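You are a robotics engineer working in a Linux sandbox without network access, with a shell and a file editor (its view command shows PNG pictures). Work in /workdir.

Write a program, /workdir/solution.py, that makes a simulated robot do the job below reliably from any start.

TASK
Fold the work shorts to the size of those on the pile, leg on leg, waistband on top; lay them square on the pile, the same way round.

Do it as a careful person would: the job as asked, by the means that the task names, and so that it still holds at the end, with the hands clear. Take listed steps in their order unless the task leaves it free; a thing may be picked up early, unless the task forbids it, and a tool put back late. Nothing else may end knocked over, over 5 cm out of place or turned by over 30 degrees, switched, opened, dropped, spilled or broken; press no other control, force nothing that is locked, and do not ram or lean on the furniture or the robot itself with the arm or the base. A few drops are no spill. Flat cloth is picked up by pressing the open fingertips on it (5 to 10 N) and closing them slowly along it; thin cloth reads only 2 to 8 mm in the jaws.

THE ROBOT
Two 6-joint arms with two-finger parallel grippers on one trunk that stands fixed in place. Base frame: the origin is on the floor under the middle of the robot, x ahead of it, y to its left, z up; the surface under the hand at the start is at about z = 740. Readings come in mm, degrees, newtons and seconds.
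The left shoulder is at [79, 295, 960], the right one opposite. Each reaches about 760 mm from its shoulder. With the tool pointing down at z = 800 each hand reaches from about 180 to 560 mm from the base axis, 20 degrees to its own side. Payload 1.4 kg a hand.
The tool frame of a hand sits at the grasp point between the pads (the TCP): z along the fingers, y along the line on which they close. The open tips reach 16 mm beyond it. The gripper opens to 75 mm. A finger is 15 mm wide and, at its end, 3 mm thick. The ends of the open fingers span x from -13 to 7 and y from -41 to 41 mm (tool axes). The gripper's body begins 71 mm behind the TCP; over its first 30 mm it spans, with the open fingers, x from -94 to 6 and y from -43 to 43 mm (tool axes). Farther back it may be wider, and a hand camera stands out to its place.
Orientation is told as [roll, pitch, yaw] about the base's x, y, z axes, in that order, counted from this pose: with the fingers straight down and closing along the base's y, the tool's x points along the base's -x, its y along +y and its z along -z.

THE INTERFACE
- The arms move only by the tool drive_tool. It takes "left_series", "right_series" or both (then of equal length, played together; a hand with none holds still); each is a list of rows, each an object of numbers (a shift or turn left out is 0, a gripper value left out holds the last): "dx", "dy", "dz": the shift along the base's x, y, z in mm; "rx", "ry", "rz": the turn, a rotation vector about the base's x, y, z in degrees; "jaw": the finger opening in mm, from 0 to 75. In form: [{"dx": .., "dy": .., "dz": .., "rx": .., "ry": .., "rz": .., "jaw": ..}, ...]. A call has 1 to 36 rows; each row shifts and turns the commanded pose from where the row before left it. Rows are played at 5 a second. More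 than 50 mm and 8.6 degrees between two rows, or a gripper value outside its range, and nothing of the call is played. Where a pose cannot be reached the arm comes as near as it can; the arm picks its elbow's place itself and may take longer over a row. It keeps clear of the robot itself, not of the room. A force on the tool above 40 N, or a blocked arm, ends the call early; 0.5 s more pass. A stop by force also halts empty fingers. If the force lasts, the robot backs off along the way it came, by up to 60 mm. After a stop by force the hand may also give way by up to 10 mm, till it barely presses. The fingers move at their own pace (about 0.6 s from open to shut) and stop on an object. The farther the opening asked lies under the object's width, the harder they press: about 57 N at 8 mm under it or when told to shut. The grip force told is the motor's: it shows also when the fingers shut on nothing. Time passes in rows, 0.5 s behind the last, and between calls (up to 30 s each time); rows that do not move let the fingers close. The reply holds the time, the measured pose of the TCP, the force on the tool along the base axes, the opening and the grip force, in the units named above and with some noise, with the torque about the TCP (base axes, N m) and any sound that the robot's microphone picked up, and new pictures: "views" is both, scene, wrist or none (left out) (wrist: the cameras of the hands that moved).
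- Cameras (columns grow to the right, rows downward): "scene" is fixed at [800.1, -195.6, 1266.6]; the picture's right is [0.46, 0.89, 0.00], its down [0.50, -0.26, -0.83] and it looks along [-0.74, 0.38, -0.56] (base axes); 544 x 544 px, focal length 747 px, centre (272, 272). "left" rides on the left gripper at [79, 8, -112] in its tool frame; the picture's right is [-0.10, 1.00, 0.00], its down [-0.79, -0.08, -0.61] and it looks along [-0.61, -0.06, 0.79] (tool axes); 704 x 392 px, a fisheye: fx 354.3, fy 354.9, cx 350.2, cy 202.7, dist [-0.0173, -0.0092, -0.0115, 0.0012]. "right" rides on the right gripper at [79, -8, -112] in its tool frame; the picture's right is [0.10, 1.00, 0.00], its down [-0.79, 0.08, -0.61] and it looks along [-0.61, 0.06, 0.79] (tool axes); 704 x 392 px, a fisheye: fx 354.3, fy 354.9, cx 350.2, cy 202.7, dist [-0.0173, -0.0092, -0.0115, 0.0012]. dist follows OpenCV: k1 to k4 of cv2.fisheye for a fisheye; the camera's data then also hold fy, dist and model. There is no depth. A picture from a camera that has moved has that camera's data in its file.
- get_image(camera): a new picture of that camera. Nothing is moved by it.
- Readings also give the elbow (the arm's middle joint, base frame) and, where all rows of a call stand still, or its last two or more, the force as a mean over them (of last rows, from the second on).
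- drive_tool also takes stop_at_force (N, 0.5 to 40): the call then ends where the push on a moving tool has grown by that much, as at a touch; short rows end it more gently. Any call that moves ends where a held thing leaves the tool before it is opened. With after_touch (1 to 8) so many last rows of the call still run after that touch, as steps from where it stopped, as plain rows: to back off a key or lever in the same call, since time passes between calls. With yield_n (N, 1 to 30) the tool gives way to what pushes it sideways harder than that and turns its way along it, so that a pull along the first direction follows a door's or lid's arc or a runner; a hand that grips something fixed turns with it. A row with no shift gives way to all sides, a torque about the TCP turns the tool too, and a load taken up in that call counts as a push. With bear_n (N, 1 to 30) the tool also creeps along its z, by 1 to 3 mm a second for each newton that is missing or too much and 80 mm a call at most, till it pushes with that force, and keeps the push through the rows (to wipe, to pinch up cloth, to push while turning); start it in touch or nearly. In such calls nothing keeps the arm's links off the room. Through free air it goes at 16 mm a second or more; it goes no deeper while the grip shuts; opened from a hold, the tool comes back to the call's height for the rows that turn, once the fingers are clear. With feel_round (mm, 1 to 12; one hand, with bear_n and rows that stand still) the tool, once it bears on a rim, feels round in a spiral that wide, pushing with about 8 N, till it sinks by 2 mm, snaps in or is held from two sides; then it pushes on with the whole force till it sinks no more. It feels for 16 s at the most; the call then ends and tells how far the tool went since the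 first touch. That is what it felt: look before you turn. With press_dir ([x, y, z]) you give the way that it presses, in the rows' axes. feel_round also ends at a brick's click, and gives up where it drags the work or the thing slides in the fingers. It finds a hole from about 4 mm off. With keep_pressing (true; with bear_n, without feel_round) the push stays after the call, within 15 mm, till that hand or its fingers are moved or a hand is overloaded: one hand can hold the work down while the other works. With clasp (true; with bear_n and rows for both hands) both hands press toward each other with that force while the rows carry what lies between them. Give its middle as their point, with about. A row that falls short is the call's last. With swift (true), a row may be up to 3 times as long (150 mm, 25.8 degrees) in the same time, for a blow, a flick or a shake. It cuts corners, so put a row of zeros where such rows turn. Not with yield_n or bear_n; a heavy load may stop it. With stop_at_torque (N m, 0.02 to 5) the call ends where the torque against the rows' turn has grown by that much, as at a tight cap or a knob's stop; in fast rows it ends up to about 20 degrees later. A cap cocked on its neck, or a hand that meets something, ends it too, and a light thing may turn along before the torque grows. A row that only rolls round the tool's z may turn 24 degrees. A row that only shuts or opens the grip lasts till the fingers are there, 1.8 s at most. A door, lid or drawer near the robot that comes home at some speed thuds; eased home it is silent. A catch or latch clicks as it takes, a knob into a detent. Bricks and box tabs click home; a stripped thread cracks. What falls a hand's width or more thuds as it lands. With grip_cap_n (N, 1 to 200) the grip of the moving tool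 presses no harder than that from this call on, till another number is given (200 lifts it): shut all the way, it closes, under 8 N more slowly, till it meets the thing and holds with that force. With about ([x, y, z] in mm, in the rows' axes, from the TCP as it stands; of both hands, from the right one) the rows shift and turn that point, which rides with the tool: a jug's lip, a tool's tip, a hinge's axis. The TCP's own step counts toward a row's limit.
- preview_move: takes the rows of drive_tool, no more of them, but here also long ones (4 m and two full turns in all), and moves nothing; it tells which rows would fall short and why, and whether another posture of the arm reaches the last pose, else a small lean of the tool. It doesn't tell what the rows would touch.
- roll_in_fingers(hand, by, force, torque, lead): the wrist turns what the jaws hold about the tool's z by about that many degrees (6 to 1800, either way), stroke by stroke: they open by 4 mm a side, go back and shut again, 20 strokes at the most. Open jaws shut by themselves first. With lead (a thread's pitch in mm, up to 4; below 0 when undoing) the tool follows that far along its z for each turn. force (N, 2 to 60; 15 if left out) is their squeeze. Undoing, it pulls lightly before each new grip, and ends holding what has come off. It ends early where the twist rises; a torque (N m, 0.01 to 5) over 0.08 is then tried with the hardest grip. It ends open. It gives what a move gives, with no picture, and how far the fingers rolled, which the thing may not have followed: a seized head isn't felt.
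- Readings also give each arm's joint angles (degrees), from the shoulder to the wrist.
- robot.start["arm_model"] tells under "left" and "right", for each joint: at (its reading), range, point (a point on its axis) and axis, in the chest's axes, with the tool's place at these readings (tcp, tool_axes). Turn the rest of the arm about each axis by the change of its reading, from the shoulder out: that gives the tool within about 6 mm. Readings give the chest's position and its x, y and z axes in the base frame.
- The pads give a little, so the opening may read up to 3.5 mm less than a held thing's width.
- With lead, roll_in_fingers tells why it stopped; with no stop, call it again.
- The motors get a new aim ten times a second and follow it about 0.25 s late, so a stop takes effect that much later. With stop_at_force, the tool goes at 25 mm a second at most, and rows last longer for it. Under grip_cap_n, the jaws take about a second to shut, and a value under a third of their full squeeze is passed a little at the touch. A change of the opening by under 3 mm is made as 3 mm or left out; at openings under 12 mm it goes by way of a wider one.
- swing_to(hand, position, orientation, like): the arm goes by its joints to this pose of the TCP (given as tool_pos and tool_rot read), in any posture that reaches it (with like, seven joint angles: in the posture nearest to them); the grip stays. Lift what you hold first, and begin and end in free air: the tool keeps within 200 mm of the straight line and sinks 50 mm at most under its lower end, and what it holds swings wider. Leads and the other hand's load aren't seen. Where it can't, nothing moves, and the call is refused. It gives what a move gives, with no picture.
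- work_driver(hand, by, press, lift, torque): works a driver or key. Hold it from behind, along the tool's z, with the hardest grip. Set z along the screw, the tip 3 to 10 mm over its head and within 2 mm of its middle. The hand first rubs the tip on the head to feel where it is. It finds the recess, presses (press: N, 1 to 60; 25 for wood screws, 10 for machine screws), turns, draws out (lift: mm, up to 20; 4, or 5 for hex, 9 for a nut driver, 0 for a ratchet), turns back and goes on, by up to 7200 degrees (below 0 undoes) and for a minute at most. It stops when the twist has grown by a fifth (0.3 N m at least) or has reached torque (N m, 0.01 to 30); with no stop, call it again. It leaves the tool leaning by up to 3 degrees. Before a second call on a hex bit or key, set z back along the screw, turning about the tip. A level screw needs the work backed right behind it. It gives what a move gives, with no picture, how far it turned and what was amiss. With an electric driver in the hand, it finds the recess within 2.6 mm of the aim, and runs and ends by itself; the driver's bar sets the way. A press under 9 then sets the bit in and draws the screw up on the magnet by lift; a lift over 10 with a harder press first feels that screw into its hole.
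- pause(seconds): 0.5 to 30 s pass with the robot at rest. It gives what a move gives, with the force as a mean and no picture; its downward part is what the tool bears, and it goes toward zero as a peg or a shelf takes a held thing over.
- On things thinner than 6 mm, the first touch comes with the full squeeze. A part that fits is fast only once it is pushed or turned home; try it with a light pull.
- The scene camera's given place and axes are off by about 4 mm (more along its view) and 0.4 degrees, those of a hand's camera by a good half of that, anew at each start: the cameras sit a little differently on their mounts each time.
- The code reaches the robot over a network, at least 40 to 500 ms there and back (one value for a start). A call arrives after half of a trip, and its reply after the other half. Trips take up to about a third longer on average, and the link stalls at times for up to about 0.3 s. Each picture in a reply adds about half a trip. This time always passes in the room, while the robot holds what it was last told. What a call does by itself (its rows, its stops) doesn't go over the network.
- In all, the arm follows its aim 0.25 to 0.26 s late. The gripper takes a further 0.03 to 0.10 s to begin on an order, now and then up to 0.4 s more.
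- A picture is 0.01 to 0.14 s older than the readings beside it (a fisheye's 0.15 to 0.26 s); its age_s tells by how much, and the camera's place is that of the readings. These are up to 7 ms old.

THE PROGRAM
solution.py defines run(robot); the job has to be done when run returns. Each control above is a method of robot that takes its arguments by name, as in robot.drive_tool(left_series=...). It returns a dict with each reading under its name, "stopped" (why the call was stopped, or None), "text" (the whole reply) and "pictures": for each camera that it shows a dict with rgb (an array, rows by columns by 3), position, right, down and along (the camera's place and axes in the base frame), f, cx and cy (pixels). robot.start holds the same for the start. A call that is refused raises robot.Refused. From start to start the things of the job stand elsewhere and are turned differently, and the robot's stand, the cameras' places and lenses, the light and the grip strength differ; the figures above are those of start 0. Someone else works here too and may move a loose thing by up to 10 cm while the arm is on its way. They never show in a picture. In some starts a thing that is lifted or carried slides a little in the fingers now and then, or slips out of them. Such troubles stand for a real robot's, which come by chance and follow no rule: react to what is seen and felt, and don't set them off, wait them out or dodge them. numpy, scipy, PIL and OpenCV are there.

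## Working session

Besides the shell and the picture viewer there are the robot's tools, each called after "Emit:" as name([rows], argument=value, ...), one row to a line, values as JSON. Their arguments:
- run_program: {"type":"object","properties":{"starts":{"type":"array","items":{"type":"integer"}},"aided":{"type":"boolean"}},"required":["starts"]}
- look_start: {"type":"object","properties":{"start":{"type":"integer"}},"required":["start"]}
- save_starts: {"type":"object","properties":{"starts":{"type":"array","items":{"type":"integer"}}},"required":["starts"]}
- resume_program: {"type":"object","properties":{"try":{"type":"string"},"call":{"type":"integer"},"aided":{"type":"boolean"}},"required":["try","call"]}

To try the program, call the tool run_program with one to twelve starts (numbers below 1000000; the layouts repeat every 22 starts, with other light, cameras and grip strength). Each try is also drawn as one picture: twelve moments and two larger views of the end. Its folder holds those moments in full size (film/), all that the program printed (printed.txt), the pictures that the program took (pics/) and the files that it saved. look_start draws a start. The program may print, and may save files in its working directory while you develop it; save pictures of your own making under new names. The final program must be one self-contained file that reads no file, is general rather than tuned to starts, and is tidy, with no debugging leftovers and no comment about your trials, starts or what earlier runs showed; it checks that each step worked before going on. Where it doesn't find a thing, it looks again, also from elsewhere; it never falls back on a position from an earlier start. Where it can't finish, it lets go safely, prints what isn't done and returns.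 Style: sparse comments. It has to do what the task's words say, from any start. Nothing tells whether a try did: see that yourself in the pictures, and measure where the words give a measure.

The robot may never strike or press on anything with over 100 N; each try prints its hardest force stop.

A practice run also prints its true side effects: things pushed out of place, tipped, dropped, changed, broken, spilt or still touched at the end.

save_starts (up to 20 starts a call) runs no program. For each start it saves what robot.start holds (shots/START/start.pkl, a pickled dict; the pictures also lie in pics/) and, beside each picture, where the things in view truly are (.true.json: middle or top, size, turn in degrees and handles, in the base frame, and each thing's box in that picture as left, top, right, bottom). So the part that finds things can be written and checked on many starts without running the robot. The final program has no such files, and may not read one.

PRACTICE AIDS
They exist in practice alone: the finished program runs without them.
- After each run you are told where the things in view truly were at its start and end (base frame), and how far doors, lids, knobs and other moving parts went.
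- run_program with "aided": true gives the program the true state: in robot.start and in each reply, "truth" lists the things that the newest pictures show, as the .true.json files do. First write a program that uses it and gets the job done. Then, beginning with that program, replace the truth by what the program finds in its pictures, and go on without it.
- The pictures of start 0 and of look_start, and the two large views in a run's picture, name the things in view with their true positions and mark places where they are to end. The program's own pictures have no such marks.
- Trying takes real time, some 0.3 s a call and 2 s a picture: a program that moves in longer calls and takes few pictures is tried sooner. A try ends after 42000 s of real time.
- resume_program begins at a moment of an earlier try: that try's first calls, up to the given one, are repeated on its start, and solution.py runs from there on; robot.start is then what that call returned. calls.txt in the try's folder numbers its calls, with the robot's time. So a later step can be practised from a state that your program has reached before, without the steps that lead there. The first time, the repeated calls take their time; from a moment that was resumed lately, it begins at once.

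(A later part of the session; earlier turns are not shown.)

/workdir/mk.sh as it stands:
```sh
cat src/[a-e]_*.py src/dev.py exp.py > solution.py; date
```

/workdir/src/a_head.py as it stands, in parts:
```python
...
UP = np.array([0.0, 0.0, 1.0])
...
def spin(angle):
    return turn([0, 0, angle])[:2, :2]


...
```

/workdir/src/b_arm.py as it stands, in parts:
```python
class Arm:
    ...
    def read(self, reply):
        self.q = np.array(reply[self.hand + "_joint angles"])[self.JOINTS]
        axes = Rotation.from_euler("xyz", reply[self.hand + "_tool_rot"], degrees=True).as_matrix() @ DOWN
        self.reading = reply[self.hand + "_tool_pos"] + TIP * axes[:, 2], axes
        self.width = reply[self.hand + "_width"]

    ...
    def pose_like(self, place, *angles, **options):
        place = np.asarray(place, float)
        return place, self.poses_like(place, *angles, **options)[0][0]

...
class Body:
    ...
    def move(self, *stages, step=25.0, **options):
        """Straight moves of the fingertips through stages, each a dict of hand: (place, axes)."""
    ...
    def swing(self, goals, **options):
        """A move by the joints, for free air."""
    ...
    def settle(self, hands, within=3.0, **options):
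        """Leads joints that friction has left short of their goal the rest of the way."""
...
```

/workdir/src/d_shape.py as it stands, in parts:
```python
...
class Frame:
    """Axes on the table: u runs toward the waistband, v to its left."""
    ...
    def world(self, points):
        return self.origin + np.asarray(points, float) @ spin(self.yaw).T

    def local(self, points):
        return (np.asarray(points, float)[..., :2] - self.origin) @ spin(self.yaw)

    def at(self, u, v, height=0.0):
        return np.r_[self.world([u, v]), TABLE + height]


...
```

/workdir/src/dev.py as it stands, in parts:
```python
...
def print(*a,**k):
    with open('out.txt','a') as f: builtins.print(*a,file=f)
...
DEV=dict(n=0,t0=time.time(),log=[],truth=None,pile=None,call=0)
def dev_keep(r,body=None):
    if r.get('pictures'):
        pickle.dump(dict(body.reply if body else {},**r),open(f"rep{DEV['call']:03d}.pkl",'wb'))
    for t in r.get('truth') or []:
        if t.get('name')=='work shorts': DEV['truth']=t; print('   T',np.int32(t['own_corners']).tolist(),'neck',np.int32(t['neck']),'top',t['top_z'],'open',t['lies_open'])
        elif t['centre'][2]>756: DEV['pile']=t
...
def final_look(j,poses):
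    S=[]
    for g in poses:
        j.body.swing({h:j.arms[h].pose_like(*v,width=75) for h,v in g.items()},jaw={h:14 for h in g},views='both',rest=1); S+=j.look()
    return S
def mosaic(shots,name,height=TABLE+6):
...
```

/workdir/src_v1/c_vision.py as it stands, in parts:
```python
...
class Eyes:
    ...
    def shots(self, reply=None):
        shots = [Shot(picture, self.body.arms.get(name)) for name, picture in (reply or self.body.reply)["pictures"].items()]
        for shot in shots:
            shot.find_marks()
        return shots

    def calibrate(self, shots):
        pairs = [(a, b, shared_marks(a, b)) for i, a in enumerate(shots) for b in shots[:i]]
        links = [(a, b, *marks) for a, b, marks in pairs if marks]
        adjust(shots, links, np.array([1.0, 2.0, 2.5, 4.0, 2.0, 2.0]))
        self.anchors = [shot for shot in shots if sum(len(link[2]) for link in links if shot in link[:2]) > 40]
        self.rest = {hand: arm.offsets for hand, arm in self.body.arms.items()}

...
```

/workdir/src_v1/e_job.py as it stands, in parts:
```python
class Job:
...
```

```bash
cd /workdir && cat dry.py ends.py sheet.py off.py; ls runs; ls runs/013_start2 runs/013_start2/pics; cat runs/013_start2/calls.txt
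```

```text
# kinematic dry run of solution.py: no cloth, no pictures
import sys,pickle,os,glob,json,builtins
src=open('solution.py').read()
for k in map(int,sys.argv[1:]):
    G={}; exec(src,G); np=G['np']; G['print']=builtins.print; G['which']=lambda:k
    st=pickle.load(open(f'shots/{k}/start.pkl','rb'))
    T=[t for f in glob.glob(f'shots/{k}/**/*.true.json',recursive=True) for t in (lambda j:j if isinstance(j,list) else j.get('things',j.get('truth')))(json.load(open(f))) if t['name']=='work shorts'][0]
    class R: start=st
    B=G['Body']; B.__init__=G['_init']; play=B.play
    def fplay(s,paths,**o):
        gs=[s.gap({h:paths[h][i] if h in paths else a.goal for h,a in s.arms.items()},max(a.width for a in s.arms.values())) for i in range(len(next(iter(paths.values()))))]
        cl=min(s.arms[h].clearance(*s.arms[h].true_chain(q)[:2],s.arms[h].width) for h in paths for q in paths[h])
        print('  play',len(gs),'gap',round(min(gs)),round(gs[-1]),'clear',round(cl)); return play(s,paths,**o)
    def drive(s,series,**o):
        for h,rows in series.items():
            s.arms[h].q=s.arms[h].goal.copy()
            for r in rows: s.arms[h].width=max(r.get('jaw',s.arms[h].width),3)
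        return True
    B.play=fplay; B.drive=drive
    class Sh:
        def __init__(s,*a): s.frame=G['Frame']([T['own_corners'][0][0],T['neck'][1]],0); s.length=480; s.crotch=185; s.even=1
        def half_width(s,u): return np.interp(u,[0,100,180,200,300,400,450,480],[317,311,295,285,267,223,199,197])
    G['Shorts']=Sh; G['patches']=lambda *a:[(0,0)]; G['cloth_map']=lambda *a:(0,0); G['mosaic']=lambda *a:0
    G['Eyes'].shots=lambda s,*a:[]; G['Eyes'].calibrate=lambda s,*a:0
    G['patches']=lambda *a:[(np.zeros((2,2)),np.zeros((2,2)))]; Sh.rim=np.zeros((2,2)); G['fit_outline']=lambda o,r,f:(f,1)
    PILES={3:(446,-542,-95),4:(412,-527,-80),14:(426,-531,-88),0:(331,-448,-99),2:(338,-514,-86),5:(372,-531,-76),6:(320,-429,-90),7:(433,-532,-96),8:(372,-511,-86),9:(437,-601,-93),11:(457,-582,-79),12:(361,-455,-94),13:(429,-529,-85),15:(315,-536,-96),16:(318,-520,-86),18:(374,-576,-91),19:(350,-551,-106),21:(396,-558,-82)}
    G['DEV']['pile']=dict(centre=PILES[k][:2],yaw=PILES[k][2]); G['DEV']['truth']=T
    print('START',k,Sh().frame.origin)
    try: G['run'](R)
    except G['Trouble'] as e: print('TROUBLE',e)
import sys,glob,cv2,numpy as np,os
# ends.py RUN name:y0:y1,... [starts]   one row per name
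n=int(sys.argv[1]); W=int(os.environ.get('W',1800))
ds=[f'runs/{n:03d}_start{s}' for s in sys.argv[3:]] or sorted(glob.glob(f'runs/{n:03d}_*'))
rows=[]
for k in range(0,len(ds),6):
 for spec in sys.argv[2].split(','):
  name,y0,y1=spec.split(':'); ims=[]
  for d in ds[k:k+6]:
    im=cv2.imread(f'{d}/{name}.png') if os.path.exists(f'{d}/{name}.png') else np.zeros((750,1350,3),np.uint8)
    im=im[(70 if int(y0)>0 else 170):730,500-int(y0):500-int(y1)]; sc=min(W/min(len(ds),6)/im.shape[1],1); im=cv2.resize(im,None,fx=sc,fy=sc,interpolation=cv2.INTER_AREA)
    im=np.clip(im*1.3,0,255).astype(np.uint8); cv2.putText(im,d.split('start')[-1]+' '+name,(5,20),0,.6,(0,255,255),2); ims.append(im)
  rows.append(np.hstack(ims))
w=max(r.shape[1] for r in rows)
cv2.imwrite('tmp/a.png',np.vstack([np.pad(r,((0,0),(0,w-r.shape[1]),(0,0))) for r in rows]))
import sys,glob,cv2,numpy as np,os
ds=sys.argv[1].split(','); pats=sys.argv[2:] or ['0[1-9]*','00[1-9]*']
Hh=int(os.environ.get('H',200)); W=int(os.environ.get('W',1850))
rows=[]
for d in ds:
    n,s=d.split(':'); d=sorted(glob.glob(f'runs/{int(n):03d}_*start{s}' if n else f'runs/*start{s}'))[-1]
    fs=sorted(set(f for p in pats for f in glob.glob(f'{d}/pics/{p}.png')))
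    rows.append([])
    for f in fs:
        im=cv2.imread(f); im=cv2.resize(im,(im.shape[1]*Hh//im.shape[0],Hh),interpolation=cv2.INTER_AREA)
        if 'scene' not in f: im=im[::-1,::-1].copy()
        cv2.putText(im,s+' '+os.path.basename(f)[:-4],(5,15),0,.5,(0,255,255),1)
        if sum(i.shape[1] for i in rows[-1])+im.shape[1]>W: rows.append([])
        rows[-1].append(im)
rows=[np.hstack(r) for r in rows if r]; w=max(r.shape[1] for r in rows)
cv2.imwrite(os.environ.get('O','tmp/a.png'),np.vstack([np.pad(r,((0,0),(0,w-r.shape[1]),(0,0))) for r in rows]))
import pickle,glob,sys,time,os
exec(''.join(open(f).read() for f in sorted(glob.glob('src/[a-d]_*.py'))))
np.set_printoptions(precision=1,suppress=True,linewidth=200)
class Fake: pass
def load(d,n): return pickle.load(open(f'{d}/rep{n:03d}.pkl','rb'))
def setup(d,ns):
    r=Fake(); r.start=load(d,0); b=Body(r); e=Eyes(b); shots=[]
    for n in ns: shots+=get(e,d,n)
    e.calibrate(shots); return b,e,shots
def get(e,d,n):
    r=load(d,n)
    for a in e.body.arms.values(): a.read(r)
    return e.shots(r)
def px(P): return np.int32(np.round(np.stack([(GRID[0,-1,1]-np.array(P)[...,1])/CELL,(GRID[-1,0,0]-np.array(P)[...,0])/CELL],-1)))
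003_start0
004_start0
005_start0
005_start6
006_start0
006_start12
006_start22
006_start6
007_start0
007_start11
007_start2
007_start9
008_start0
008_start1
009_start0
009_start2
009_start5
009_start7
009_start8
009_start9
010_start2
010_start3
010_start4
010_start5
011_start14
011_start15
011_start2
011_start3
011_start5
011_start8
012_start14
012_start15
012_start2
012_start3
012_start5
012_start8
013_start14
013_start15
013_start2
013_start3
013_start5
013_start8
runs/013_start2:
calls.txt
end.png
film
film.png
half.png
log.pkl
out.txt
pics
pile.png
printed.txt
rep000.pkl
rep001.pkl
rep002.pkl
rep003.pkl
rep004.pkl
rep007.pkl
rep008.pkl
rep013.pkl
rep016.pkl
rep017.pkl
rep019.pkl
rep020.pkl
rep024.pkl
rep025.pkl
rep026.pkl
rep028.pkl
rep031.pkl
rep032.pkl
rep034.pkl
rep035.pkl
rep036.pkl
rep037.pkl
rep040.pkl
rep041.pkl
solution.py

runs/013_start2/pics:
000_left.json
000_left.png
000_right.json
000_right.png
000_scene.json
000_scene.png
001_left.json
001_left.png
001_right.json
001_right.png
002_left.json
002_left.png
002_right.json
002_right.png
002_scene.json
002_scene.png
003_left.json
003_left.png
003_right.json
003_right.png
004_right.json
004_right.png
008_right.json
008_right.png
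009_right.json
009_right.png
016_left.json
016_left.png
016_right.json
016_right.png
016_scene.json
016_scene.png
019_left.json
019_left.png
019_right.json
019_right.png
020_left.json
020_left.png
020_right.json
020_right.png
023_left.json
023_left.png
023_right.json
023_right.png
023_scene.json
023_scene.png
024_left.json
024_left.png
024_right.json
024_right.png
024_scene.json
024_scene.png
029_left.json
029_left.png
029_right.json
029_right.png
029_scene.json
029_scene.png
030_left.json
030_left.png
030_right.json
030_right.png
030_scene.json
030_scene.png
031_right.json
031_right.png
031_scene.json
031_scene.png
033_left.json
033_left.png
033_right.json
033_right.png
037_left.json
037_left.png
037_right.json
037_right.png
038_left.json
038_left.png
038_right.json
038_right.png
041_left.json
041_left.png
041_right.json
041_right.png
041_scene.json
041_scene.png
042_left.json
042_left.png
042_right.json
042_right.png
042_scene.json
042_scene.png
043_left.json
043_left.png
043_right.json
043_right.png
043_scene.json
043_scene.png
044_left.json
044_left.png
044_right.json
044_right.png
044_scene.json
044_scene.png
048_left.json
048_left.png
048_right.json
048_right.png
048_scene.json
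048_scene.png
049_right.json
049_right.png
049_scene.json
049_scene.png
1 3.5 s drive_tool
2 7.4 s drive_tool
3 12.0 s drive_tool
4 16.8 s drive_tool
5 18.8 s drive_tool
6 19.7 s drive_tool
7 21.0 s drive_tool
8 28.9 s drive_tool
9 30.8 s drive_tool
10 32.1 s drive_tool
11 33.2 s drive_tool
12 36.4 s drive_tool
13 39.1 s drive_tool
14 41.6 s drive_tool
15 42.6 s drive_tool
16 43.9 s drive_tool
17 51.6 s drive_tool
18 53.4 s drive_tool
19 59.0 s drive_tool
20 63.5 s drive_tool
21 67.2 s drive_tool
22 68.8 s drive_tool
23 70.9 s drive_tool
24 73.8 s drive_tool
25 81.1 s drive_tool
26 84.9 s drive_tool
27 89.8 s drive_tool
28 91.4 s drive_tool
29 93.7 s drive_tool
30 94.7 s drive_tool
31 96.1 s drive_tool
32 104.6 s drive_tool
33 106.3 s drive_tool
34 110.5 s drive_tool
35 115.7 s drive_tool
36 120.7 s drive_tool
37 124.7 s drive_tool
38 131.3 s drive_tool
39 134.1 s drive_tool
40 136.5 s drive_tool
41 139.7 s drive_tool
```

```bash
cd /workdir && python3 ends.py 13 half:300:-300,pile:-270:-770,end:-270:-770; cat runs/013_start8/out.txt | cut -c1-220
```

```text
   T [[190, 297, 747], [190, -337, 746], [670, -218, 747], [669, 175, 751]] neck [670 -20 742] top 758.0 open 1.0
#1 t 3.1 real 6 rows 7 gap 232 
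    l [518.  202.8 938.8] err[-2.   2.8  3.8][ 0.2 -0.   0.5] F[-7.4, 1.5, -2.4] w75.0 g0.1
    r [ 519.2 -201.1  937.9] err[-0.8 -1.1  3. ][ 0.1 -0.  -0.7] F[-7.8, -0.9, -2.4] w75.0 g0.0
   T [[190, 297, 747], [190, -337, 746], [670, -218, 747], [669, 175, 751]] neck [670 -20 742] top 758.0 open 1.0
#2 t 7.2 real 10 rows 11 gap 541 
    l [300.1 450.7 958.2] err[ 0.1  0.7 -1.8][-0.1  0.5  0.3] F[5.6, 0.7, -0.1] w75.0 g0.0
    r [ 297.9 -450.7  956.8] err[-2.  -0.7 -3.3][ 0.4  0.7 -0.5] F[4.8, -2.1, 1.6] w75.0 g0.0
   T [[190, 297, 747], [190, -337, 746], [670, -218, 747], [669, 175, 751]] neck [670 -20 742] top 758.0 open 1.0
#3 t 12.1 real 15 rows 14 gap 262 
    l [309.4 230.3 958.1] err[-0.6  0.3 -1.9][0.2 0.5 0.4] F[4.9, -1.3, 1.9] w75.0 g0.1
    r [ 308.6 -230.6  958.1] err[-1.4 -0.5 -1.9][-0.3  0.4 -0.2] F[3.9, 0.9, 1.9] w75.0 g0.1
   T [[190, 297, 747], [190, -337, 746], [670, -218, 747], [669, 175, 751]] neck [670 -20 742] top 758.0 open 1.0
[188. -18.] 0.015949934720993042 477.9857841562322 185.97716572541708 0.9874776386404294
#4 t 17.3 real 21 rows 14 gap 122 
    r [385.4 -18.4 789.1] err[-0.6 -0.3  2.1][-0.  -0.3  0.4] F[-6.0, -4.3, 0.4] w75.0 g0.0
   T [[190, 297, 747], [190, -337, 746], [670, -218, 747], [669, 175, 751]] neck [670 -20 742] top 758.0 open 1.0
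#5 t 19.6 real 23 rows 3 gap 126 
    r [384.1 -18.4 755.9] err[-1.8 -0.3  3.9][-0.2  0.2  0.3] F[0.2, -0.2, 1.4] w75.0 g0.2
   T [[190, 297, 747], [190, -337, 746], [670, -218, 747], [669, 175, 751]] neck [670 -20 742] top 758.0 open 1.0
#6 t 20.6 real 23 rows 1 gap 127 
    r [387.  -17.1 752.3] err[1.1 1.  0.3][ 0.3 -0.5  0.1] F[0.1, -0.4, 2.5] w75.0 g0.0
   T [[190, 297, 747], [190, -337, 746], [670, -218, 747], [669, 175, 751]] neck [670 -20 742] top 758.0 open 1.0
#7 t 22.0 real 30 rows 3 gap 131 
    r [383.8 -20.6 738.3] err[-2.1 -2.5 -3.7][-0.5  0.1 -0. ] F[1.5, 0.3, 9.0] w75.0 g0.1
   T [[190, 297, 746], [190, -337, 746], [670, -219, 746], [669, 175, 750]] neck [670 -20 742] top 758.0 open 1.0
#8 t 30.5 real 132 rows 6 gap 131 
    r [384.7 -19.4 738.2] err[-1.2 -1.3 -3.8][-0.2 -0.1 -0.2] F[0.2, -0.1, 8.8] w6.5 g19.8
   T [[194, 268, 745], [192, -306, 745], [653, -217, 745], [652, 172, 750]] neck [669 -20 742] top 770.0 open 0.95
#9 t 32.1 real 149 rows 3 gap 126 
    r [387.  -18.1 758.4] err[ 1.2  0.  -8.6][-0.5  0.1 -0.1] F[0.0, 0.2, -2.0] w6.5 g19.2
   T [[192, 265, 745], [190, -303, 745], [653, -216, 745], [652, 172, 750]] neck [669 -20 742] top 788.0 open 0.94
#10 t 33.5 real 158 rows 2 gap 125 
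    r [385.4 -19.3 762.2] err[-0.4 -1.2 -4.8][-0.7  0.4 -0.1] F[-0.2, 0.5, -2.0] w40.5 g0.0
   T [[192, 265, 745], [190, -303, 744], [653, -217, 745], [652, 171, 750]] neck [669 -20 742] top 778.0 open 0.95
#11 t 34.7 real 158 rows 2 gap 121 
    r [389.1 -16.5 807.8] err[ 3.2  1.6 -4.2][ 0.1 -0.7 -0.1] F[-0.3, -1.2, -0.7] w75.0 g0.2
   T [[192, 265, 745], [190, -303, 744], [653, -217, 745], [652, 171, 750]] neck [669 -20 742] top 778.0 open 0.95
PLAN {'right': ([250.0, -18.0, 742.0], [-0.0, -9.0, 0.0]), 'left': ([633.0, -18.0, 742.0], [-14.0, 43.0, 0.0])}
#12 t 38.2 real 160 rows 13 gap 181 
    r [268.4 -21.  846.9] err[-1.5 -2.9 -5.1][-0.9  0.7  0.2] F[4.4, 3.2, -0.5] w75.0 g0.1
    l [513.8 262.3 899.2] err[-6.2  2.3 -0.8][ 0.9  0.8 -0.9] F[-5.3, 0.4, -1.0] w75.0 g0.0
   T [[192, 265, 745], [190, -303, 744], [653, -217, 745], [652, 171, 750]] neck [669 -20 742] top 778.0 open 0.95
#13 t 41.1 real 163 rows 10 gap 39 
    r [250.5 -18.6 788. ] err[ 0.5 -0.5  1. ][ 0.2 -0.3  0.1] F[0.6, -0.2, 2.3] w75.0 g0.0
    l [631.7 -22.6 792.1] err[-1.3 -4.7  5.1][-0.3  0.  -0.5] F[-8.6, 6.3, 0.5] w75.0 g0.0
   T [[192, 265, 745], [190, -303, 744], [653, -217, 745], [652, 171, 750]] neck [669 -20 742] top 778.0 open 0.95
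[34, 179, 149]
#14 t 44.1 real 165 rows 3 gap 43 
    l [631.6 -20.6 759.3] err[-1.4 -2.7  7.3][-0.2  0.  -0.1] F[0.3, 0.1, 0.8] w75.0 g0.2
    r [250.2 -18.5 752.9] err[ 0.2 -0.3  0.9][-0.1 -0.2 -0.1] F[1.3, 0.4, 2.4] w72.0 g0.1
   T [[192, 265, 745], [190, -303, 744], [653, -217, 745], [652, 171, 750]] neck [669 -20 742] top 778.0 open 0.95
#15 t 45.1 real 166 rows 1 gap 43 
    r [250.2 -18.  752.9] err[0.3 0.2 0.9][ 0.  -0.2 -0.1] F[0.3, 0.5, 2.2] w72.0 g0.0
    l [633.8 -20.6 756.5] err[ 0.8 -2.6  4.5][-0.4 -0.5 -0. ] F[0.4, -1.0, 1.5] w75.0 g0.1
   T [[192, 265, 745], [190, -303, 744], [653, -217, 745], [652, 171, 750]] neck [669 -20 742] top 778.0 open 0.95
#16 t 46.5 real 179 rows 3 gap 45 
    l [627.  -16.6 738.8] err[-5.9  1.3 -3.2][ 0.6  1.  -0.2] F[-1.5, 0.4, 9.5] w75.0 g0.0
    r [250.1 -19.7 739.8] err[ 0.1 -1.5 -2.2][-0.1 -0.4  0.2] F[0.2, -1.6, 9.9] w72.0 g0.1
   T [[192, 265, 744], [190, -303, 744], [653, -216, 745], [652, 171, 750]] neck [668 -19 742] top 778.0 open 0.94
#17 t 59.6 real 359 rows 6 gap 45 
    r [249.9 -18.6 739.7] err[ 0.  -0.4 -2.3][ 0.2 -0.5  0.4] F[0.5, 0.4, 10.1] w3.5 g53.7
    l [627.1 -16.5 738.8] err[-5.9  1.5 -3.2][ 0.7  1.  -0.4] F[-4.0, 1.5, 10.4] w7.0 g11.2
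   T [[171, 232, 743], [179, -271, 743], [664, -183, 745], [658, 143, 750]] neck [659 -19 769] top 777.0 open 0.87
#18 t 61.6 real 396 rows 4 gap 38 
    l [631.2 -17.3 760.9] err[ -1.7   0.6 -11.1][ 0.6  0.6 -0.2] F[-1.5, 0.3, -2.7] w6.5 g8.7
    r [251.2 -17.2 769.6] err[ 1.3  1.  -2.5][ 0.2 -0.3  0.3] F[0.7, 0.2, -2.5] w3.5 g54.0
   T [[171, 230, 744], [177, -266, 744], [664, -181, 746], [658, 142, 750]] neck [661 -20 784] top 801.0 open 0.86
PLAN {'right': ([260.0, -48.0, 870.0], [6.0, -9.0, 0.0]), 'left': ([635.0, -9.0, 850.0], [-8.0, 43.0, -6.0])}
PLAN {'right': ([290.0, -108.0, 1022.0], [7.0, -0.0, 24.0]), 'left': ([651.0, -11.0, 962.0], [1.0, 52.0, -18.0])}
PLAN {'right': ([335.0, -300.0, 1022.0], [41.0, -0.0, -18.0]), 'left': ([615.0, -57.0, 947.0], [19.0, 49.0, -24.0])}
#19 t 67.4 real 469 rows 23 gap 136 
    l [613.1 -62.7 960.5] err[-1.4 -5.8 13.5][-1.7 -1.1 -1. ] F[-7.6, 6.1, -3.6] w6.5 g7.6
    r [ 336.8 -297.3 1018.6] err[ 2.   2.7 -3.4][ 0.9 -0.1 -0. ] F[4.4, 2.6, 1.2] w3.5 g54.2
   T [[287, -330, 766], [288, -353, 770], [626, -56, 808], [595, -44, 794]] neck [629 -40 979] top 1050.0 open 0.13
PLAN {'right': ([335.0, -300.0, 997.0], [45.0, -3.0, -12.0]), 'left': ([614.0, -58.0, 916.0], [23.0, 46.0, -24.0])}
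PLAN {'right': ([321.0, -245.0, 975.0], [43.0, -6.0, -12.0]), 'left': ([610.0, -14.0, 900.0], [17.0, 46.0, -12.0])}
PLAN {'right': ([303.0, -176.0, 949.0], [35.0, -6.0, -6.0]), 'left': ([606.0, 40.0, 882.0], [17.0, 43.0, 0.0])}
PLAN {'right': ([285.0, -107.0, 905.0], [32.0, -9.0, 0.0]), 'left': ([602.0, 94.0, 860.0], [18.0, 43.0, 0.0])}
#20 t 72.1 real 505 rows 15 gap 87 
    l [596.5  94.  848.3] err[ -5.2   0.2 -11.7][ 0.7  1.9 -0.3] F[7.1, -5.8, -0.6] w6.5 g7.8
    r [ 287.5 -109.8  905.6] err[ 3.1 -2.8  0.6][-0.2 -0.7  0.5] F[-3.1, -3.8, -2.8] w3.5 g54.9
   T [[250, -263, 742], [255, -272, 750], [665, -6, 749], [642, 9, 742]] neck [619 105 870] top 940.0 open 0.3
PLAN {'right': ([267.0, -38.0, 839.0], [29.0, -9.0, -10.0]), 'left': ([596.0, 146.0, 818.0], [15.0, 43.0, -10.0])}
PLAN {'right': ([254.0, 10.0, 792.0], [27.0, -9.0, -20.0]), 'left': ([591.0, 182.0, 782.0], [13.0, 43.0, -20.0])}
PLAN {'right': ([245.0, 45.0, 760.0], [26.0, -6.0, -19.0]), 'left': ([586.0, 208.0, 760.0], [11.0, 43.0, -25.0])}
#21 t 76.2 real 539 rows 12 gap 72 
    l [579.8 205.8 758.3] err[-6.4 -1.9 -1.6][ 0.2  1.3 -0.3] F[-0.1, -1.6, 2.6] w6.2 g7.9
    r [243.8  46.  762.5] err[-1.2  1.1  2.4][0.5 0.7 0.3] F[-2.4, -6.5, 0.4] w3.5 g54.0
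   T [[268, -209, 742], [280, -216, 748], [683, 68, 758], [663, 70, 744]] neck [605 222 777] top 793.0 open 0.48
#22 t 78.2 real 563 rows 2 gap 73 
    l [582.8 206.  761. ] err[-3.4 -1.7  1. ][-0.   0.3 -0.7] F[0.3, -0.7, 2.1] w50.2 g0.0
    r [244.2  46.  762.7] err[-0.7  1.2  2.7][0.7 0.8 0.1] F[0.4, 1.4, 0.4] w49.5 g0.0
   T [[268, -209, 742], [280, -216, 748], [683, 68, 759], [663, 70, 744]] neck [603 233 761] top 776.0 open 0.51
PLAN {'right': ([238.0, 73.0, 768.0], [24.0, -6.0, -14.0]), 'left': ([582.0, 228.0, 768.0], [10.0, 43.0, -20.0])}
PLAN {'right': ([234.0, 86.0, 840.0], [20.0, -6.0, -4.0]), 'left': ([580.0, 238.0, 840.0], [10.0, 43.0, -10.0])}
#23 t 80.7 real 577 rows 6 gap 71 
    l [580.  238.9 834.4] err[-0.4  0.9 -5.6][-0.   0.2  0. ] F[-1.1, 1.2, -2.7] w50.2 g0.1
    r [233.2  82.3 832.2] err[-0.9 -4.  -7.8][-1.5  0.5  0.1] F[1.8, 5.7, -0.1] w49.5 g0.1
   T [[268, -209, 742], [280, -216, 748], [682, 68, 759], [663, 70, 744]] neck [602 236 744] top 766.0 open 0.51
#24 t 83.8 real 580 rows 10 gap 237 
    l [482.  199.9 984. ] err[ 2.  -0.1  4. ][-0.5 -1.1  0.4] F[-9.0, 3.1, -5.4] w14.2 g0.1
    r [ 348.3 -201.8  977.4] err[-1.6 -1.8 -2.6][-0.   0.5 -1. ] F[2.3, 2.0, 0.5] w13.5 g0.2
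   T [[268, -209, 742], [280, -216, 748], [682, 68, 759], [663, 70, 744]] neck [602 236 744] top 766.0 open 0.51
#25 t 91.3 real 586 rows 26 gap 385 
    l [326.7 153.3 977.8] err[-3.3  3.3 -2.2][ 0.9  1.2 -0. ] F[4.3, -2.0, 2.1] w14.2 g0.1
    r [ 371.8 -443.9  989.6] err[-0.1 -2.9 -0.4][-0.8 -0.4  0.3] F[-3.6, 3.8, -2.4] w13.5 g0.0
   T [[268, -209, 742], [280, -216, 748], [682, 68, 759], [663, 70, 744]] neck [602 236 744] top 766.0 open 0.51
#26 t 95.2 real 591 rows 6 gap 396 
    r [ 370.3 -614.4  991.9] err[-1.6 -3.5  1.9][-0.9  0.  -0.6] F[-2.5, 6.4, -2.0] w13.5 g0.0
   T [[268, -209, 742], [280, -216, 748], [682, 68, 759], [663, 70, 744]] neck [602 236 744] top 766.0 open 0.51
half [164.3  85.1] 19.17240258593771 0.9931818181818182
HALF [[1, -312], [10, -322], [483, -186], [466, -178], [463, -1]]
{'left': np.float64(-27.465171275716532), 'right': -245}
PLAN {'left': ([358.0, 123.0, 744.0], [-71.0, 46.0, 0.0]), 'right': ([430.0, -82.0, 744.0], [-71.0, -0.0, 0.0])}
#27 t 100.0 real 594 rows 13 gap 167 
    l [352.3 167.7 870.6] err[-6.1  4.2 -3.4][1.4 1.6 0.3] F[3.7, -2.1, -0.1] w75.0 g0.0
    r [ 424.9 -139.4  868.7] err[-4.9  2.6 -5.3][0.5 1.4 1.1] F[4.6, 2.4, -0.2] w75.0 g0.0
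   T [[268, -209, 742], [280, -216, 748], [682, 68, 759], [663, 70, 744]] neck [602 236 744] top 766.0 open 0.51
#28 t 101.7 real 597 rows 4 gap 117 
    l [350.8 126.5 785.3] err[-7.6  3.  -3.7][1.  1.5 0.2] F[-0.2, -1.6, 1.8] w75.0 g0.0
    r [427.3 -82.3 790.2] err[-2.5 -0.3  1.2][-0.2  0.1  0.2] F[0.5, -0.3, 2.7] w75.0 g0.1
   T [[268, -209, 742], [280, -216, 748], [682, 68, 759], [663, 70, 744]] neck [602 236 744] top 766.0 open 0.51
[186, 0]
#29 t 104.1 real 607 rows 3 gap 118 
    l [351.8 125.9 752.9] err[-6.6  2.4 -1.1][0.4 1.4 0.3] F[0.3, -1.1, 3.5] w75.0 g0.0
    r [428.1 -83.  756.6] err[-1.6 -1.   2.6][-0.3  0.1  0. ] F[-0.2, 0.4, 2.6] w75.0 g0.0
   T [[268, -209, 742], [280, -216, 748], [682, 68, 760], [663, 70, 744]] neck [602 236 744] top 762.0 open 0.51
#30 t 105.1 real 627 rows 1 gap 116 
    l [357.5 124.3 752.6] err[-1.   0.9 -1.3][0.2 0.  0. ] F[-4.1, -1.4, 2.1] w75.0 g0.0
    r [431.5 -82.3 753.5] err[ 1.8 -0.2 -0.5][-0.  -0.5 -0.2] F[-0.7, 0.0, 2.2] w75.0 g0.0
   T [[268, -209, 742], [280, -216, 748], [682, 68, 760], [663, 70, 744]] neck [602 236 744] top 762.0 open 0.51
#31 t 106.5 real 651 rows 3 gap 117 
    l [356.2 125.9 743.5] err[-2.2  2.5 -0.5][ 0.8  0.2 -0.3] F[-4.1, 0.4, 11.7] w74.8 g0.2
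    r [426.  -85.6 740.3] err[-3.8 -3.6 -3.7][-0.5  0.6 -0.3] F[-0.4, 0.7, 7.6] w75.0 g0.0
   T [[268, -209, 742], [280, -216, 748], [681, 68, 760], [662, 70, 744]] neck [602 236 744] top 762.0 open 0.51
#32 t 115.2 real 811 rows 7 gap 108 
    l [364.2 125.8 744.3] err[5.8 2.3 0.4][ 0.6 -1.6 -0.1] F[-0.9, 1.1, 8.9] w7.5 g45.2
    r [422.2 -83.5 740.4] err[-7.6 -1.5 -3.6][ 0.2  1.6 -0.3] F[-1.5, -0.5, 10.2] w8.0 g23.3
   T [[297, -199, 742], [313, -204, 748], [658, 51, 761], [642, 53, 744]] neck [587 224 747] top 782.0 open 0.45
#33 t 117.1 real 844 rows 4 gap 108 
    l [367.  123.7 776.5] err[8.5 0.3 2.5][-0.1 -2.2 -0.3] F[0.2, -0.3, -3.0] w7.0 g42.4
    r [428.3 -80.5 771.4] err[-1.5  1.5 -2.6][ 0.9  0.8 -0.4] F[-0.8, 0.0, -2.3] w7.8 g21.1
   T [[310, -196, 742], [326, -201, 747], [657, 51, 762], [642, 53, 745]] neck [587 224 747] top 806.0 open 0.44
alpha 17.241459398939984 short -1.7763568394002505e-14
PLAN {'left': ([358.0, 123.0, 890.0], [-71.0, 46.0, 5.0]), 'right': ([429.0, -79.0, 890.0], [-71.0, -0.0, 5.0])}
PLAN {'left': ([378.0, 103.0, 1047.0], [-71.0, 46.0, 20.0]), 'right': ([449.0, -99.0, 1047.0], [-71.0, -0.0, 20.0])}
#34 t 121.4 real 917 rows 16 gap 106 
    l [ 381.5  101.  1048.8] err[ 3.1 -2.4  1.8][-0.3 -0.8 -0.3] F[0.6, -0.6, -4.7] w6.8 g41.7
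    r [ 449.4  -98.7 1043. ] err[ 0.6  0.6 -3.9][-0.1  0.4  0.2] F[-0.3, 1.2, -3.4] w7.8 g21.3
   T [[462, -167, 885], [437, -181, 902], [464, -35, 795], [434, -39, 800]] neck [399 136 805] top 1078.0 open 0.08
PLAN {'left': ([539.0, -278.0, 1047.0], [-77.0, 55.0, 83.0]), 'right': ([617.0, -478.0, 1047.0], [-69.0, 0.0, 59.0])}
#35 t 126.6 real 995 rows 19 gap 136 
    l [ 536.7 -279.6 1057.7] err[-2.4 -1.4 10.7][-1.4 -0.2 -0.5] F[-4.2, 7.4, -2.6] w5.5 g35.0
    r [ 613.5 -472.3 1051.4] err[-3.3  5.8  4.5][0.8 0.4 0.6] F[-8.5, 7.4, -4.1] w7.5 g20.3
   T [[664, -527, 893], [638, -540, 901], [643, -401, 816], [612, -410, 814]] neck [ 613 -245  834] top 1074.0 open 0.1
PLAN {'left': ([539.0, -278.0, 1007.0], [-77.0, 49.0, 83.0]), 'right': ([617.0, -478.0, 1007.0], [-69.0, -0.0, 53.0])}
PLAN {'left': ([501.0, -309.0, 974.0], [-73.0, 55.0, 83.0]), 'right': ([579.0, -509.0, 974.0], [-69.0, -0.0, 47.0])}
PLAN {'left': ([463.0, -334.0, 939.0], [-77.0, 55.0, 71.0]), 'right': ([541.0, -534.0, 939.0], [-69.0, 0.0, 35.0])}
PLAN {'left': ([419.0, -359.0, 919.0], [-77.0, 58.0, 71.0]), 'right': ([497.0, -559.0, 919.0], [-69.0, 0.0, 35.0])}
PLAN {'left': ([376.0, -380.0, 891.0], [-81.0, 58.0, 65.0]), 'right': ([454.0, -580.0, 891.0], [-69.0, 0.0, 35.0])}
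#36 t 131.2 real 1057 rows 14 gap 80 
    l [ 377.8 -381.4  908.3] err[ 2.  -1.5 17.3][-1.5 -1.3 -0.1] F[-4.2, 11.8, 0.7] w5.5 g34.6
    r [ 450.6 -570.2  884.8] err[-2.9  9.5 -6.1][ 3.   1.6 -0.2] F[3.4, -5.5, -0.8] w7.5 g20.1
   T [[506, -599, 741], [484, -606, 741], [603, -441, 752], [578, -441, 741]] neck [ 518 -274  745] top 917.0 open 0.21
PLAN {'left': ([326.0, -383.0, 851.0], [-77.0, 58.0, 59.0]), 'right': ([404.0, -583.0, 851.0], [-69.0, 0.0, 35.0])}
PLAN {'left': ([286.0, -386.0, 817.0], [-77.0, 58.0, 35.0]), 'right': ([364.0, -586.0, 817.0], [-69.0, 0.0, 35.0])}
PLAN {'left': ([256.0, -388.0, 799.0], [-73.0, 58.0, 17.0]), 'right': ([334.0, -588.0, 799.0], [-69.0, 0.0, 35.0])}
#37 t 135.1 real 1100 rows 11 gap 45 
    l [ 267.5 -390.8  804.2] err[11.5 -2.6  5.2][-0.8 -3.6  0.8] F[0.6, 2.9, -0.6] w5.5 g33.9
    r [ 334.7 -580.4  797.1] err[ 0.9  7.6 -1.9][ 2.   0.2 -0.3] F[1.5, -1.4, 0.3] w7.5 g20.6
   T [[494, -611, 757], [479, -624, 755], [564, -457, 761], [546, -457, 744]] neck [ 496 -292  743] top 823.0 open 0.3
PLAN {'left': ([256.0, -388.0, 799.0], [-86.0, 55.0, 17.0]), 'right': ([271.0, -602.0, 799.0], [-86.0, 0.0, 35.0])}
#38 t 138.0 real 1131 rows 6 gap 78 
    l [ 263.5 -392.2  804.8] err[ 7.4 -3.9  5.8][-1.4 -1.4  0.9] F[-1.2, 2.4, -0.6] w5.2 g33.9
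    r [ 275.  -589.5  796.1] err[ 4.  12.5 -2.9][ 2.5 -0.6  0.8] F[2.2, -3.1, -1.1] w7.5 g19.5
   T [[434, -659, 775], [416, -668, 773], [530, -521, 794], [522, -518, 775]] neck [ 505 -337  779] top 823.0 open 0.31
#39 t 144.4 real 1176 rows 2 gap 79 
    l [ 258.4 -391.3  801.9] err[ 2.3 -3.   2.9][-0.8 -0.5 -0.4] F[2.4, -8.4, -1.8] w35.2 g0.1
    r [ 271.8 -598.4  795.2] err[ 0.8  3.7 -3.7][ 0.9 -0.2 -0.1] F[0.6, -3.4, -1.2] w35.5 g0.2
   T [[434, -659, 776], [416, -669, 773], [530, -521, 794], [522, -518, 775]] neck [ 505 -337  778] top 814.0 open 0.32
#40 t 147.3 real 1187 rows 9 gap 68 
    l [ 249.4 -303.6  907.7] err[-0.4 -5.1 -1.3][-0.8 -0.1 -0.2] F[0.7, -7.3, -0.3] w35.2 g0.1
    r [ 238.1 -607.3  905.7] err[ 1.9 -2.8 -3.3][-0.4  0.1  0.1] F[0.7, -0.2, -1.3] w35.5 g0.0
   T [[434, -659, 776], [415, -669, 773], [530, -521, 794], [522, -518, 776]] neck [ 505 -337  777] top 801.0 open 0.33
#41 t 149.8 real 1189 rows 8 gap 306 
    l [403.8 -99.1 893.7] err[ 3.8  0.9 -6.3][ 0.1 -0.1  0.3] F[4.2, -4.9, -0.2] w14.2 g0.2
    r [ 374.8 -608.3  994.7] err[2.9 2.7 4.8][-0.7 -0.8  1. ] F[-4.3, 5.9, -3.8] w14.5 g0.0
   T [[434, -659, 776], [415, -669, 773], [530, -521, 794], [522, -518, 776]] neck [ 505 -337  777] top 801.0 open 0.33
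#42 t 153.2 real 1192 rows 6 gap 254 
    r [ 370.5 -439.1  987. ] err[-1.4  1.9 -3. ][0.4 0.8 0.4] F[3.7, -3.4, 1.9] w14.5 g0.0
   T [[434, -659, 776], [415, -669, 773], [530, -521, 794], [522, -518, 776]] neck [ 505 -337  777] top 801.0 open 0.33
REL [[191, -310], [171, -319], [296, -179], [288, -175], [284, 6]] want [190,-317]x2 [278,-197]x2 [278,0] 801.0 [372.0, -511.0, 764.0] [ 372. -511.]
```

View /workdir/tmp/a.png

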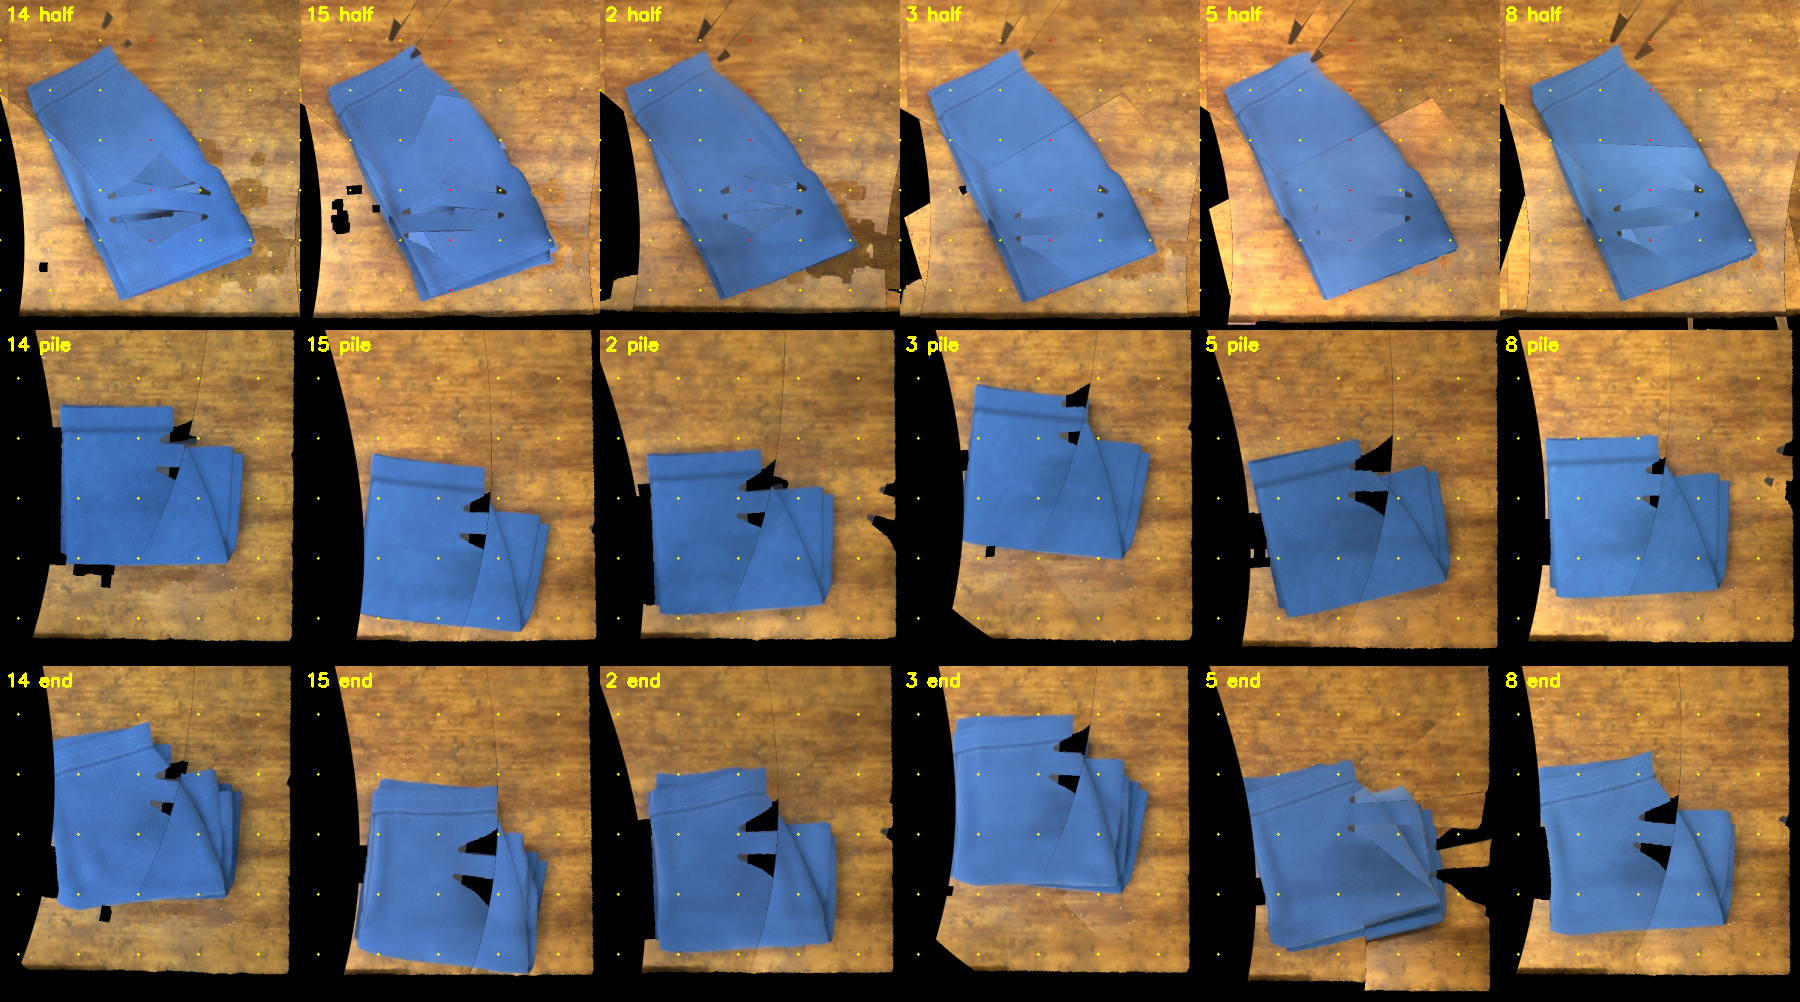

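View /workdir/runs/013_start8/film.png

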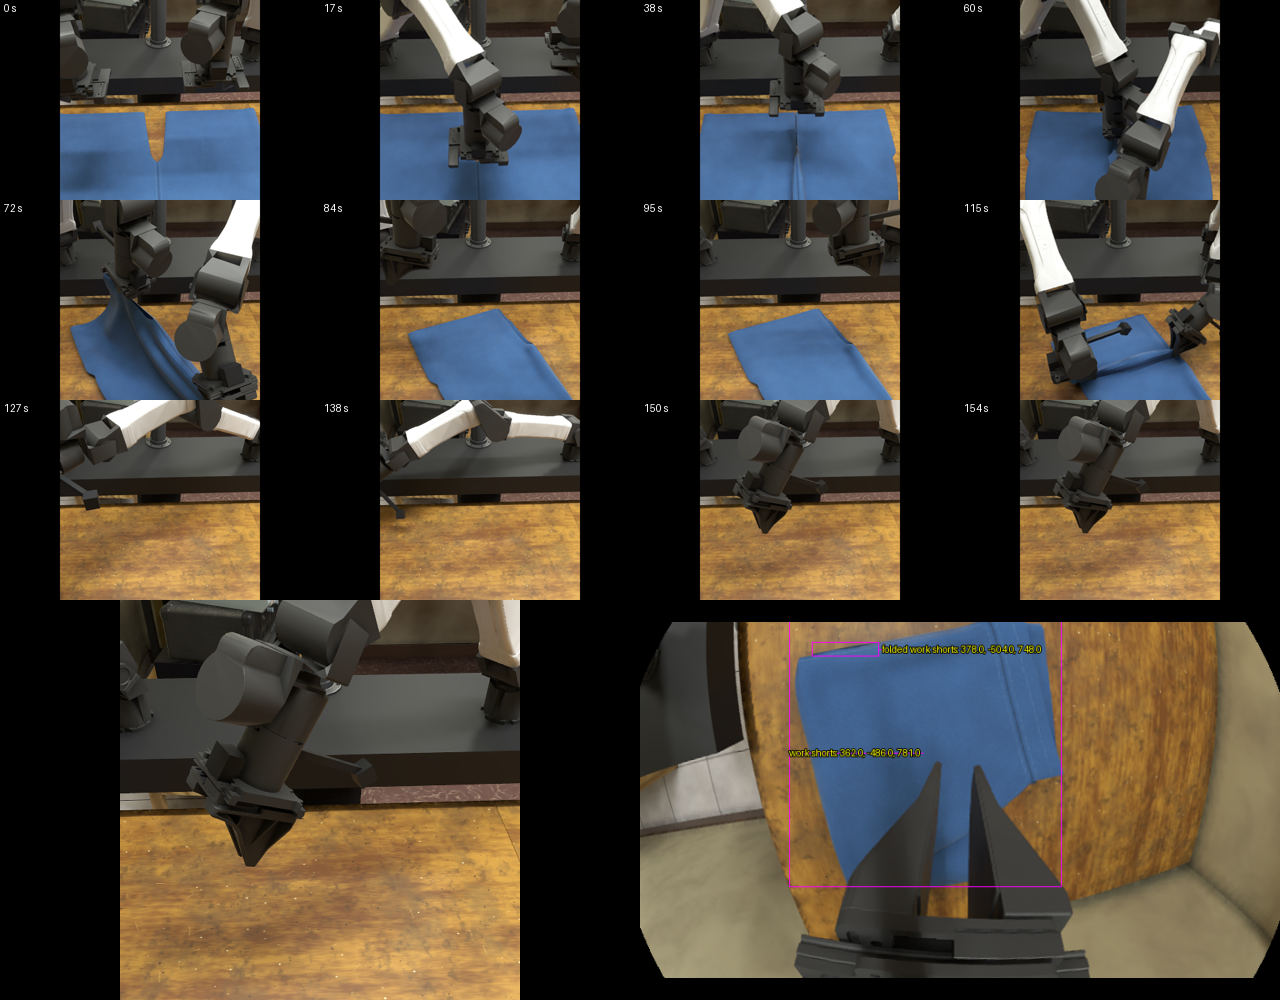

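```bash
cd /workdir && cp exp.py exp_013.py && grep -n "^#3[5-9]\|^#4\|REL\|HALF" runs/013_start14/out.txt runs/013_start3/out.txt | cut -c1-200; nproc; cat >> src/dev.py <<'EOF'
def resumed(robot,d,call):
    d='/workdir/runs/'+d; now=robot.start
    def load(n): return pickle.load(open(f'{d}/rep{n:03d}.pkl','rb'))
    class R:
        start=load(0)
        def __getattr__(s,n): return getattr(robot,n)
    j=Job(R()); shots=[]
    for n in range(4):
        r=load(n)
        for a in j.arms.values(): a.read(r)
        shots+=j.eyes.shots(r)
    j.eyes.calibrate(shots); j.first=shots
    L=pickle.load(open(d+'/log.pkl','rb'))[call-1]
    for h,a in j.arms.items():
        a.read(now); a.goal,a.command,a.push=L['st'][h]
    j.body.reply=now; dev_keep({'truth':L.get('truth')}); DEV['call']=call
    return j
def rel():
    T=DEV['pile']; psi=T['yaw']+90; Q=Frame(Frame(T['centre'][:2],psi).world([-139,158]),psi)
    print('REL',Q.local(np.array(DEV['truth']['own_corners']+[DEV['truth']['neck']])).round().astype(int).tolist(),DEV['truth']['top_z'],T['centre'],T['yaw'])
    return Q
EOF
cat > exp.py <<'EOF'
def run(robot):
    j=resumed(robot,'013_start14',42); b=j.body; A=j.arms; Q=rel(); c=Q.world([139,-158])
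    print(DEV['truth'])
    def view(name):
        S=final_look(j,[{'right':((c[0],c[1]-100,990),-90,-25)},{'right':((c[0],c[1]+130,990),-90,-25)}])
        mosaic([s for s in S if s.arm and s.arm.hand=='right'],name,780); rel()
    def tug(p,d,h,yaw,w=50,f=6):
        P=Q.at(*p,h); D=np.r_[spin(Q.yaw)@d,0]; R=A['right'].pose_like(P,yaw,0,width=w,costs=(3,1,0),rise=45)[1]
        b.swing({'right':(P+45*UP,R)},jaw={'right':w})
        b.move({'right':(P+10*UP,R)},step=15); b.settle(['right'])
        b.move({'right':(P,R)},step=4,push={'right':-f*UP},views='wrist'); rel()
        b.move({'right':(P+D,R)},step=6,views='wrist'); rel()
        b.move({'right':(P+D+40*UP,R)},step=10,push={'right':0*UP})
    tug([135,-262],[-5,-35],40,-90); view('end.png')
    tug([25,-150],[-20,0],48,0); view('end2.png')
    tug([110,-25],[0,25],48,-90); view('end3.png')
EOF
sh mk.sh; tail -3 runs/013_start14/calls.txt
```

```text
runs/013_start14/out.txt:15:#4 t 15.9 real 17 rows 15 gap 121 
runs/013_start14/out.txt:113:HALF [[-5, -304], [13, -321], [486, -179], [464, -180], [464, -1]]
runs/013_start14/out.txt:153:#35 t 102.1 real 755 rows 18 gap 132 
runs/013_start14/out.txt:162:#36 t 106.9 real 833 rows 16 gap 115 
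runs/013_start14/out.txt:169:#37 t 111.0 real 904 rows 13 gap 113 
runs/013_start14/out.txt:174:#38 t 114.4 real 964 rows 12 gap 92 
runs/013_start14/out.txt:178:#39 t 120.6 real 1043 rows 2 gap 92 
runs/013_start14/out.txt:182:#40 t 123.3 real 1065 rows 9 gap 93 
runs/013_start14/out.txt:186:#41 t 126.7 real 1068 rows 12 gap 306 
runs/013_start14/out.txt:190:#42 t 129.8 real 1072 rows 6 gap 269 
runs/013_start14/out.txt:193:REL [[220, -262], [185, -288], [298, -150], [289, -150], [273, 29]] want [190,-317]x2 [278,-197]x2 [278,0] 803.0 [426.0, -531.0, 764.0] [ 426. -531.]
runs/013_start3/out.txt:15:#4 t 16.6 real 21 rows 14 gap 123 
runs/013_start3/out.txt:113:HALF [[2, -309], [6, -319], [483, -193], [469, -169], [467, 1]]
runs/013_start3/out.txt:153:#35 t 113.7 real 830 rows 19 gap 79 
runs/013_start3/out.txt:162:#36 t 119.5 real 897 rows 21 gap 126 
runs/013_start3/out.txt:169:#37 t 123.5 real 963 rows 14 gap 101 
runs/013_start3/out.txt:174:#38 t 125.9 real 997 rows 2 gap 102 
runs/013_start3/out.txt:178:#39 t 128.6 real 1020 rows 9 gap 131 
runs/013_start3/out.txt:182:#40 t 131.8 real 1023 rows 12 gap 298 
runs/013_start3/out.txt:186:#41 t 135.0 real 1026 rows 6 gap 279 
runs/013_start3/out.txt:189:REL [[227, -261], [206, -271], [294, -165], [290, -137], [277, 29]] want [190,-317]x2 [278,-197]x2 [278,0] 803.0 [446.0, -542.0, 764.0] [ 446. -542.]
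2
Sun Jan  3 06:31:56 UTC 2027
40 123.3 s drive_tool
41 126.7 s drive_tool
42 129.8 s drive_tool
```

Emit:
resume_program(try="013_start14", call=42, aided=true)

```text
start 14: the program crashed; ended at 139 s after 4 calls; force stops 0; side effects: work shorts is still touched; picture: runs/014_start14/film.png
truly, at the start (base frame, mm): work shorts middle [428.0, -20.0, 743.0], its own corners (two of the hem, then the upper outer ends) [[190.0, 297.0, 747.0], [190.0, -337.0, 746.0], [670.0, -218.0, 747.0], [669.0, 175.0, 751.0]], the middle of its top edge [670.0, -20.0, 742.0], 100% lying open
truly, at the end (base frame, mm): work shorts middle [414.0, -485.0, 781.0], its own corners (two of the hem, then the upper outer ends) [[510.0, -633.0, 774.0], [476.0, -660.0, 774.0], [585.0, -517.0, 790.0], [576.0, -518.0, 773.0]], the middle of its top edge [553.0, -339.0, 762.0], 32% lying open; folded work shorts middle [426.0, -531.0, 764.0], turned -88.0 degrees; folded work shorts middle [431.0, -525.0, 748.0], turned -91.0 degrees
Traceback (most recent call last):
  File "solution.py", line 643, in run
    tug([135,-262],[-5,-35],40,-90); view('end.png')
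    ~~~^^^^^^^^^^^^^^^^^^^^^^^^^^^^
  File "solution.py", line 641, in tug
    b.move({'right':(P+D,R)},step=6,views='wrist'); rel()
    ~~~~~~^^^^^^^^^^^^^^^^^^^^^^^^^^^^^^^^^^^^^^^^
  File "solution.py", line 236, in move
    end = arm.joints_for(*stage[hand]) if hand in stage else path[-1]
          ~~~~~~~~~~~~~~^^^^^^^^^^^^^^
  File "solution.py", line 172, in joints_for
    raise Trouble(f"the {self.hand} hand cannot reach {np.round(place)}")
<run_path>.Trouble: the right hand cannot reach [ 422. -670.  780.]
```

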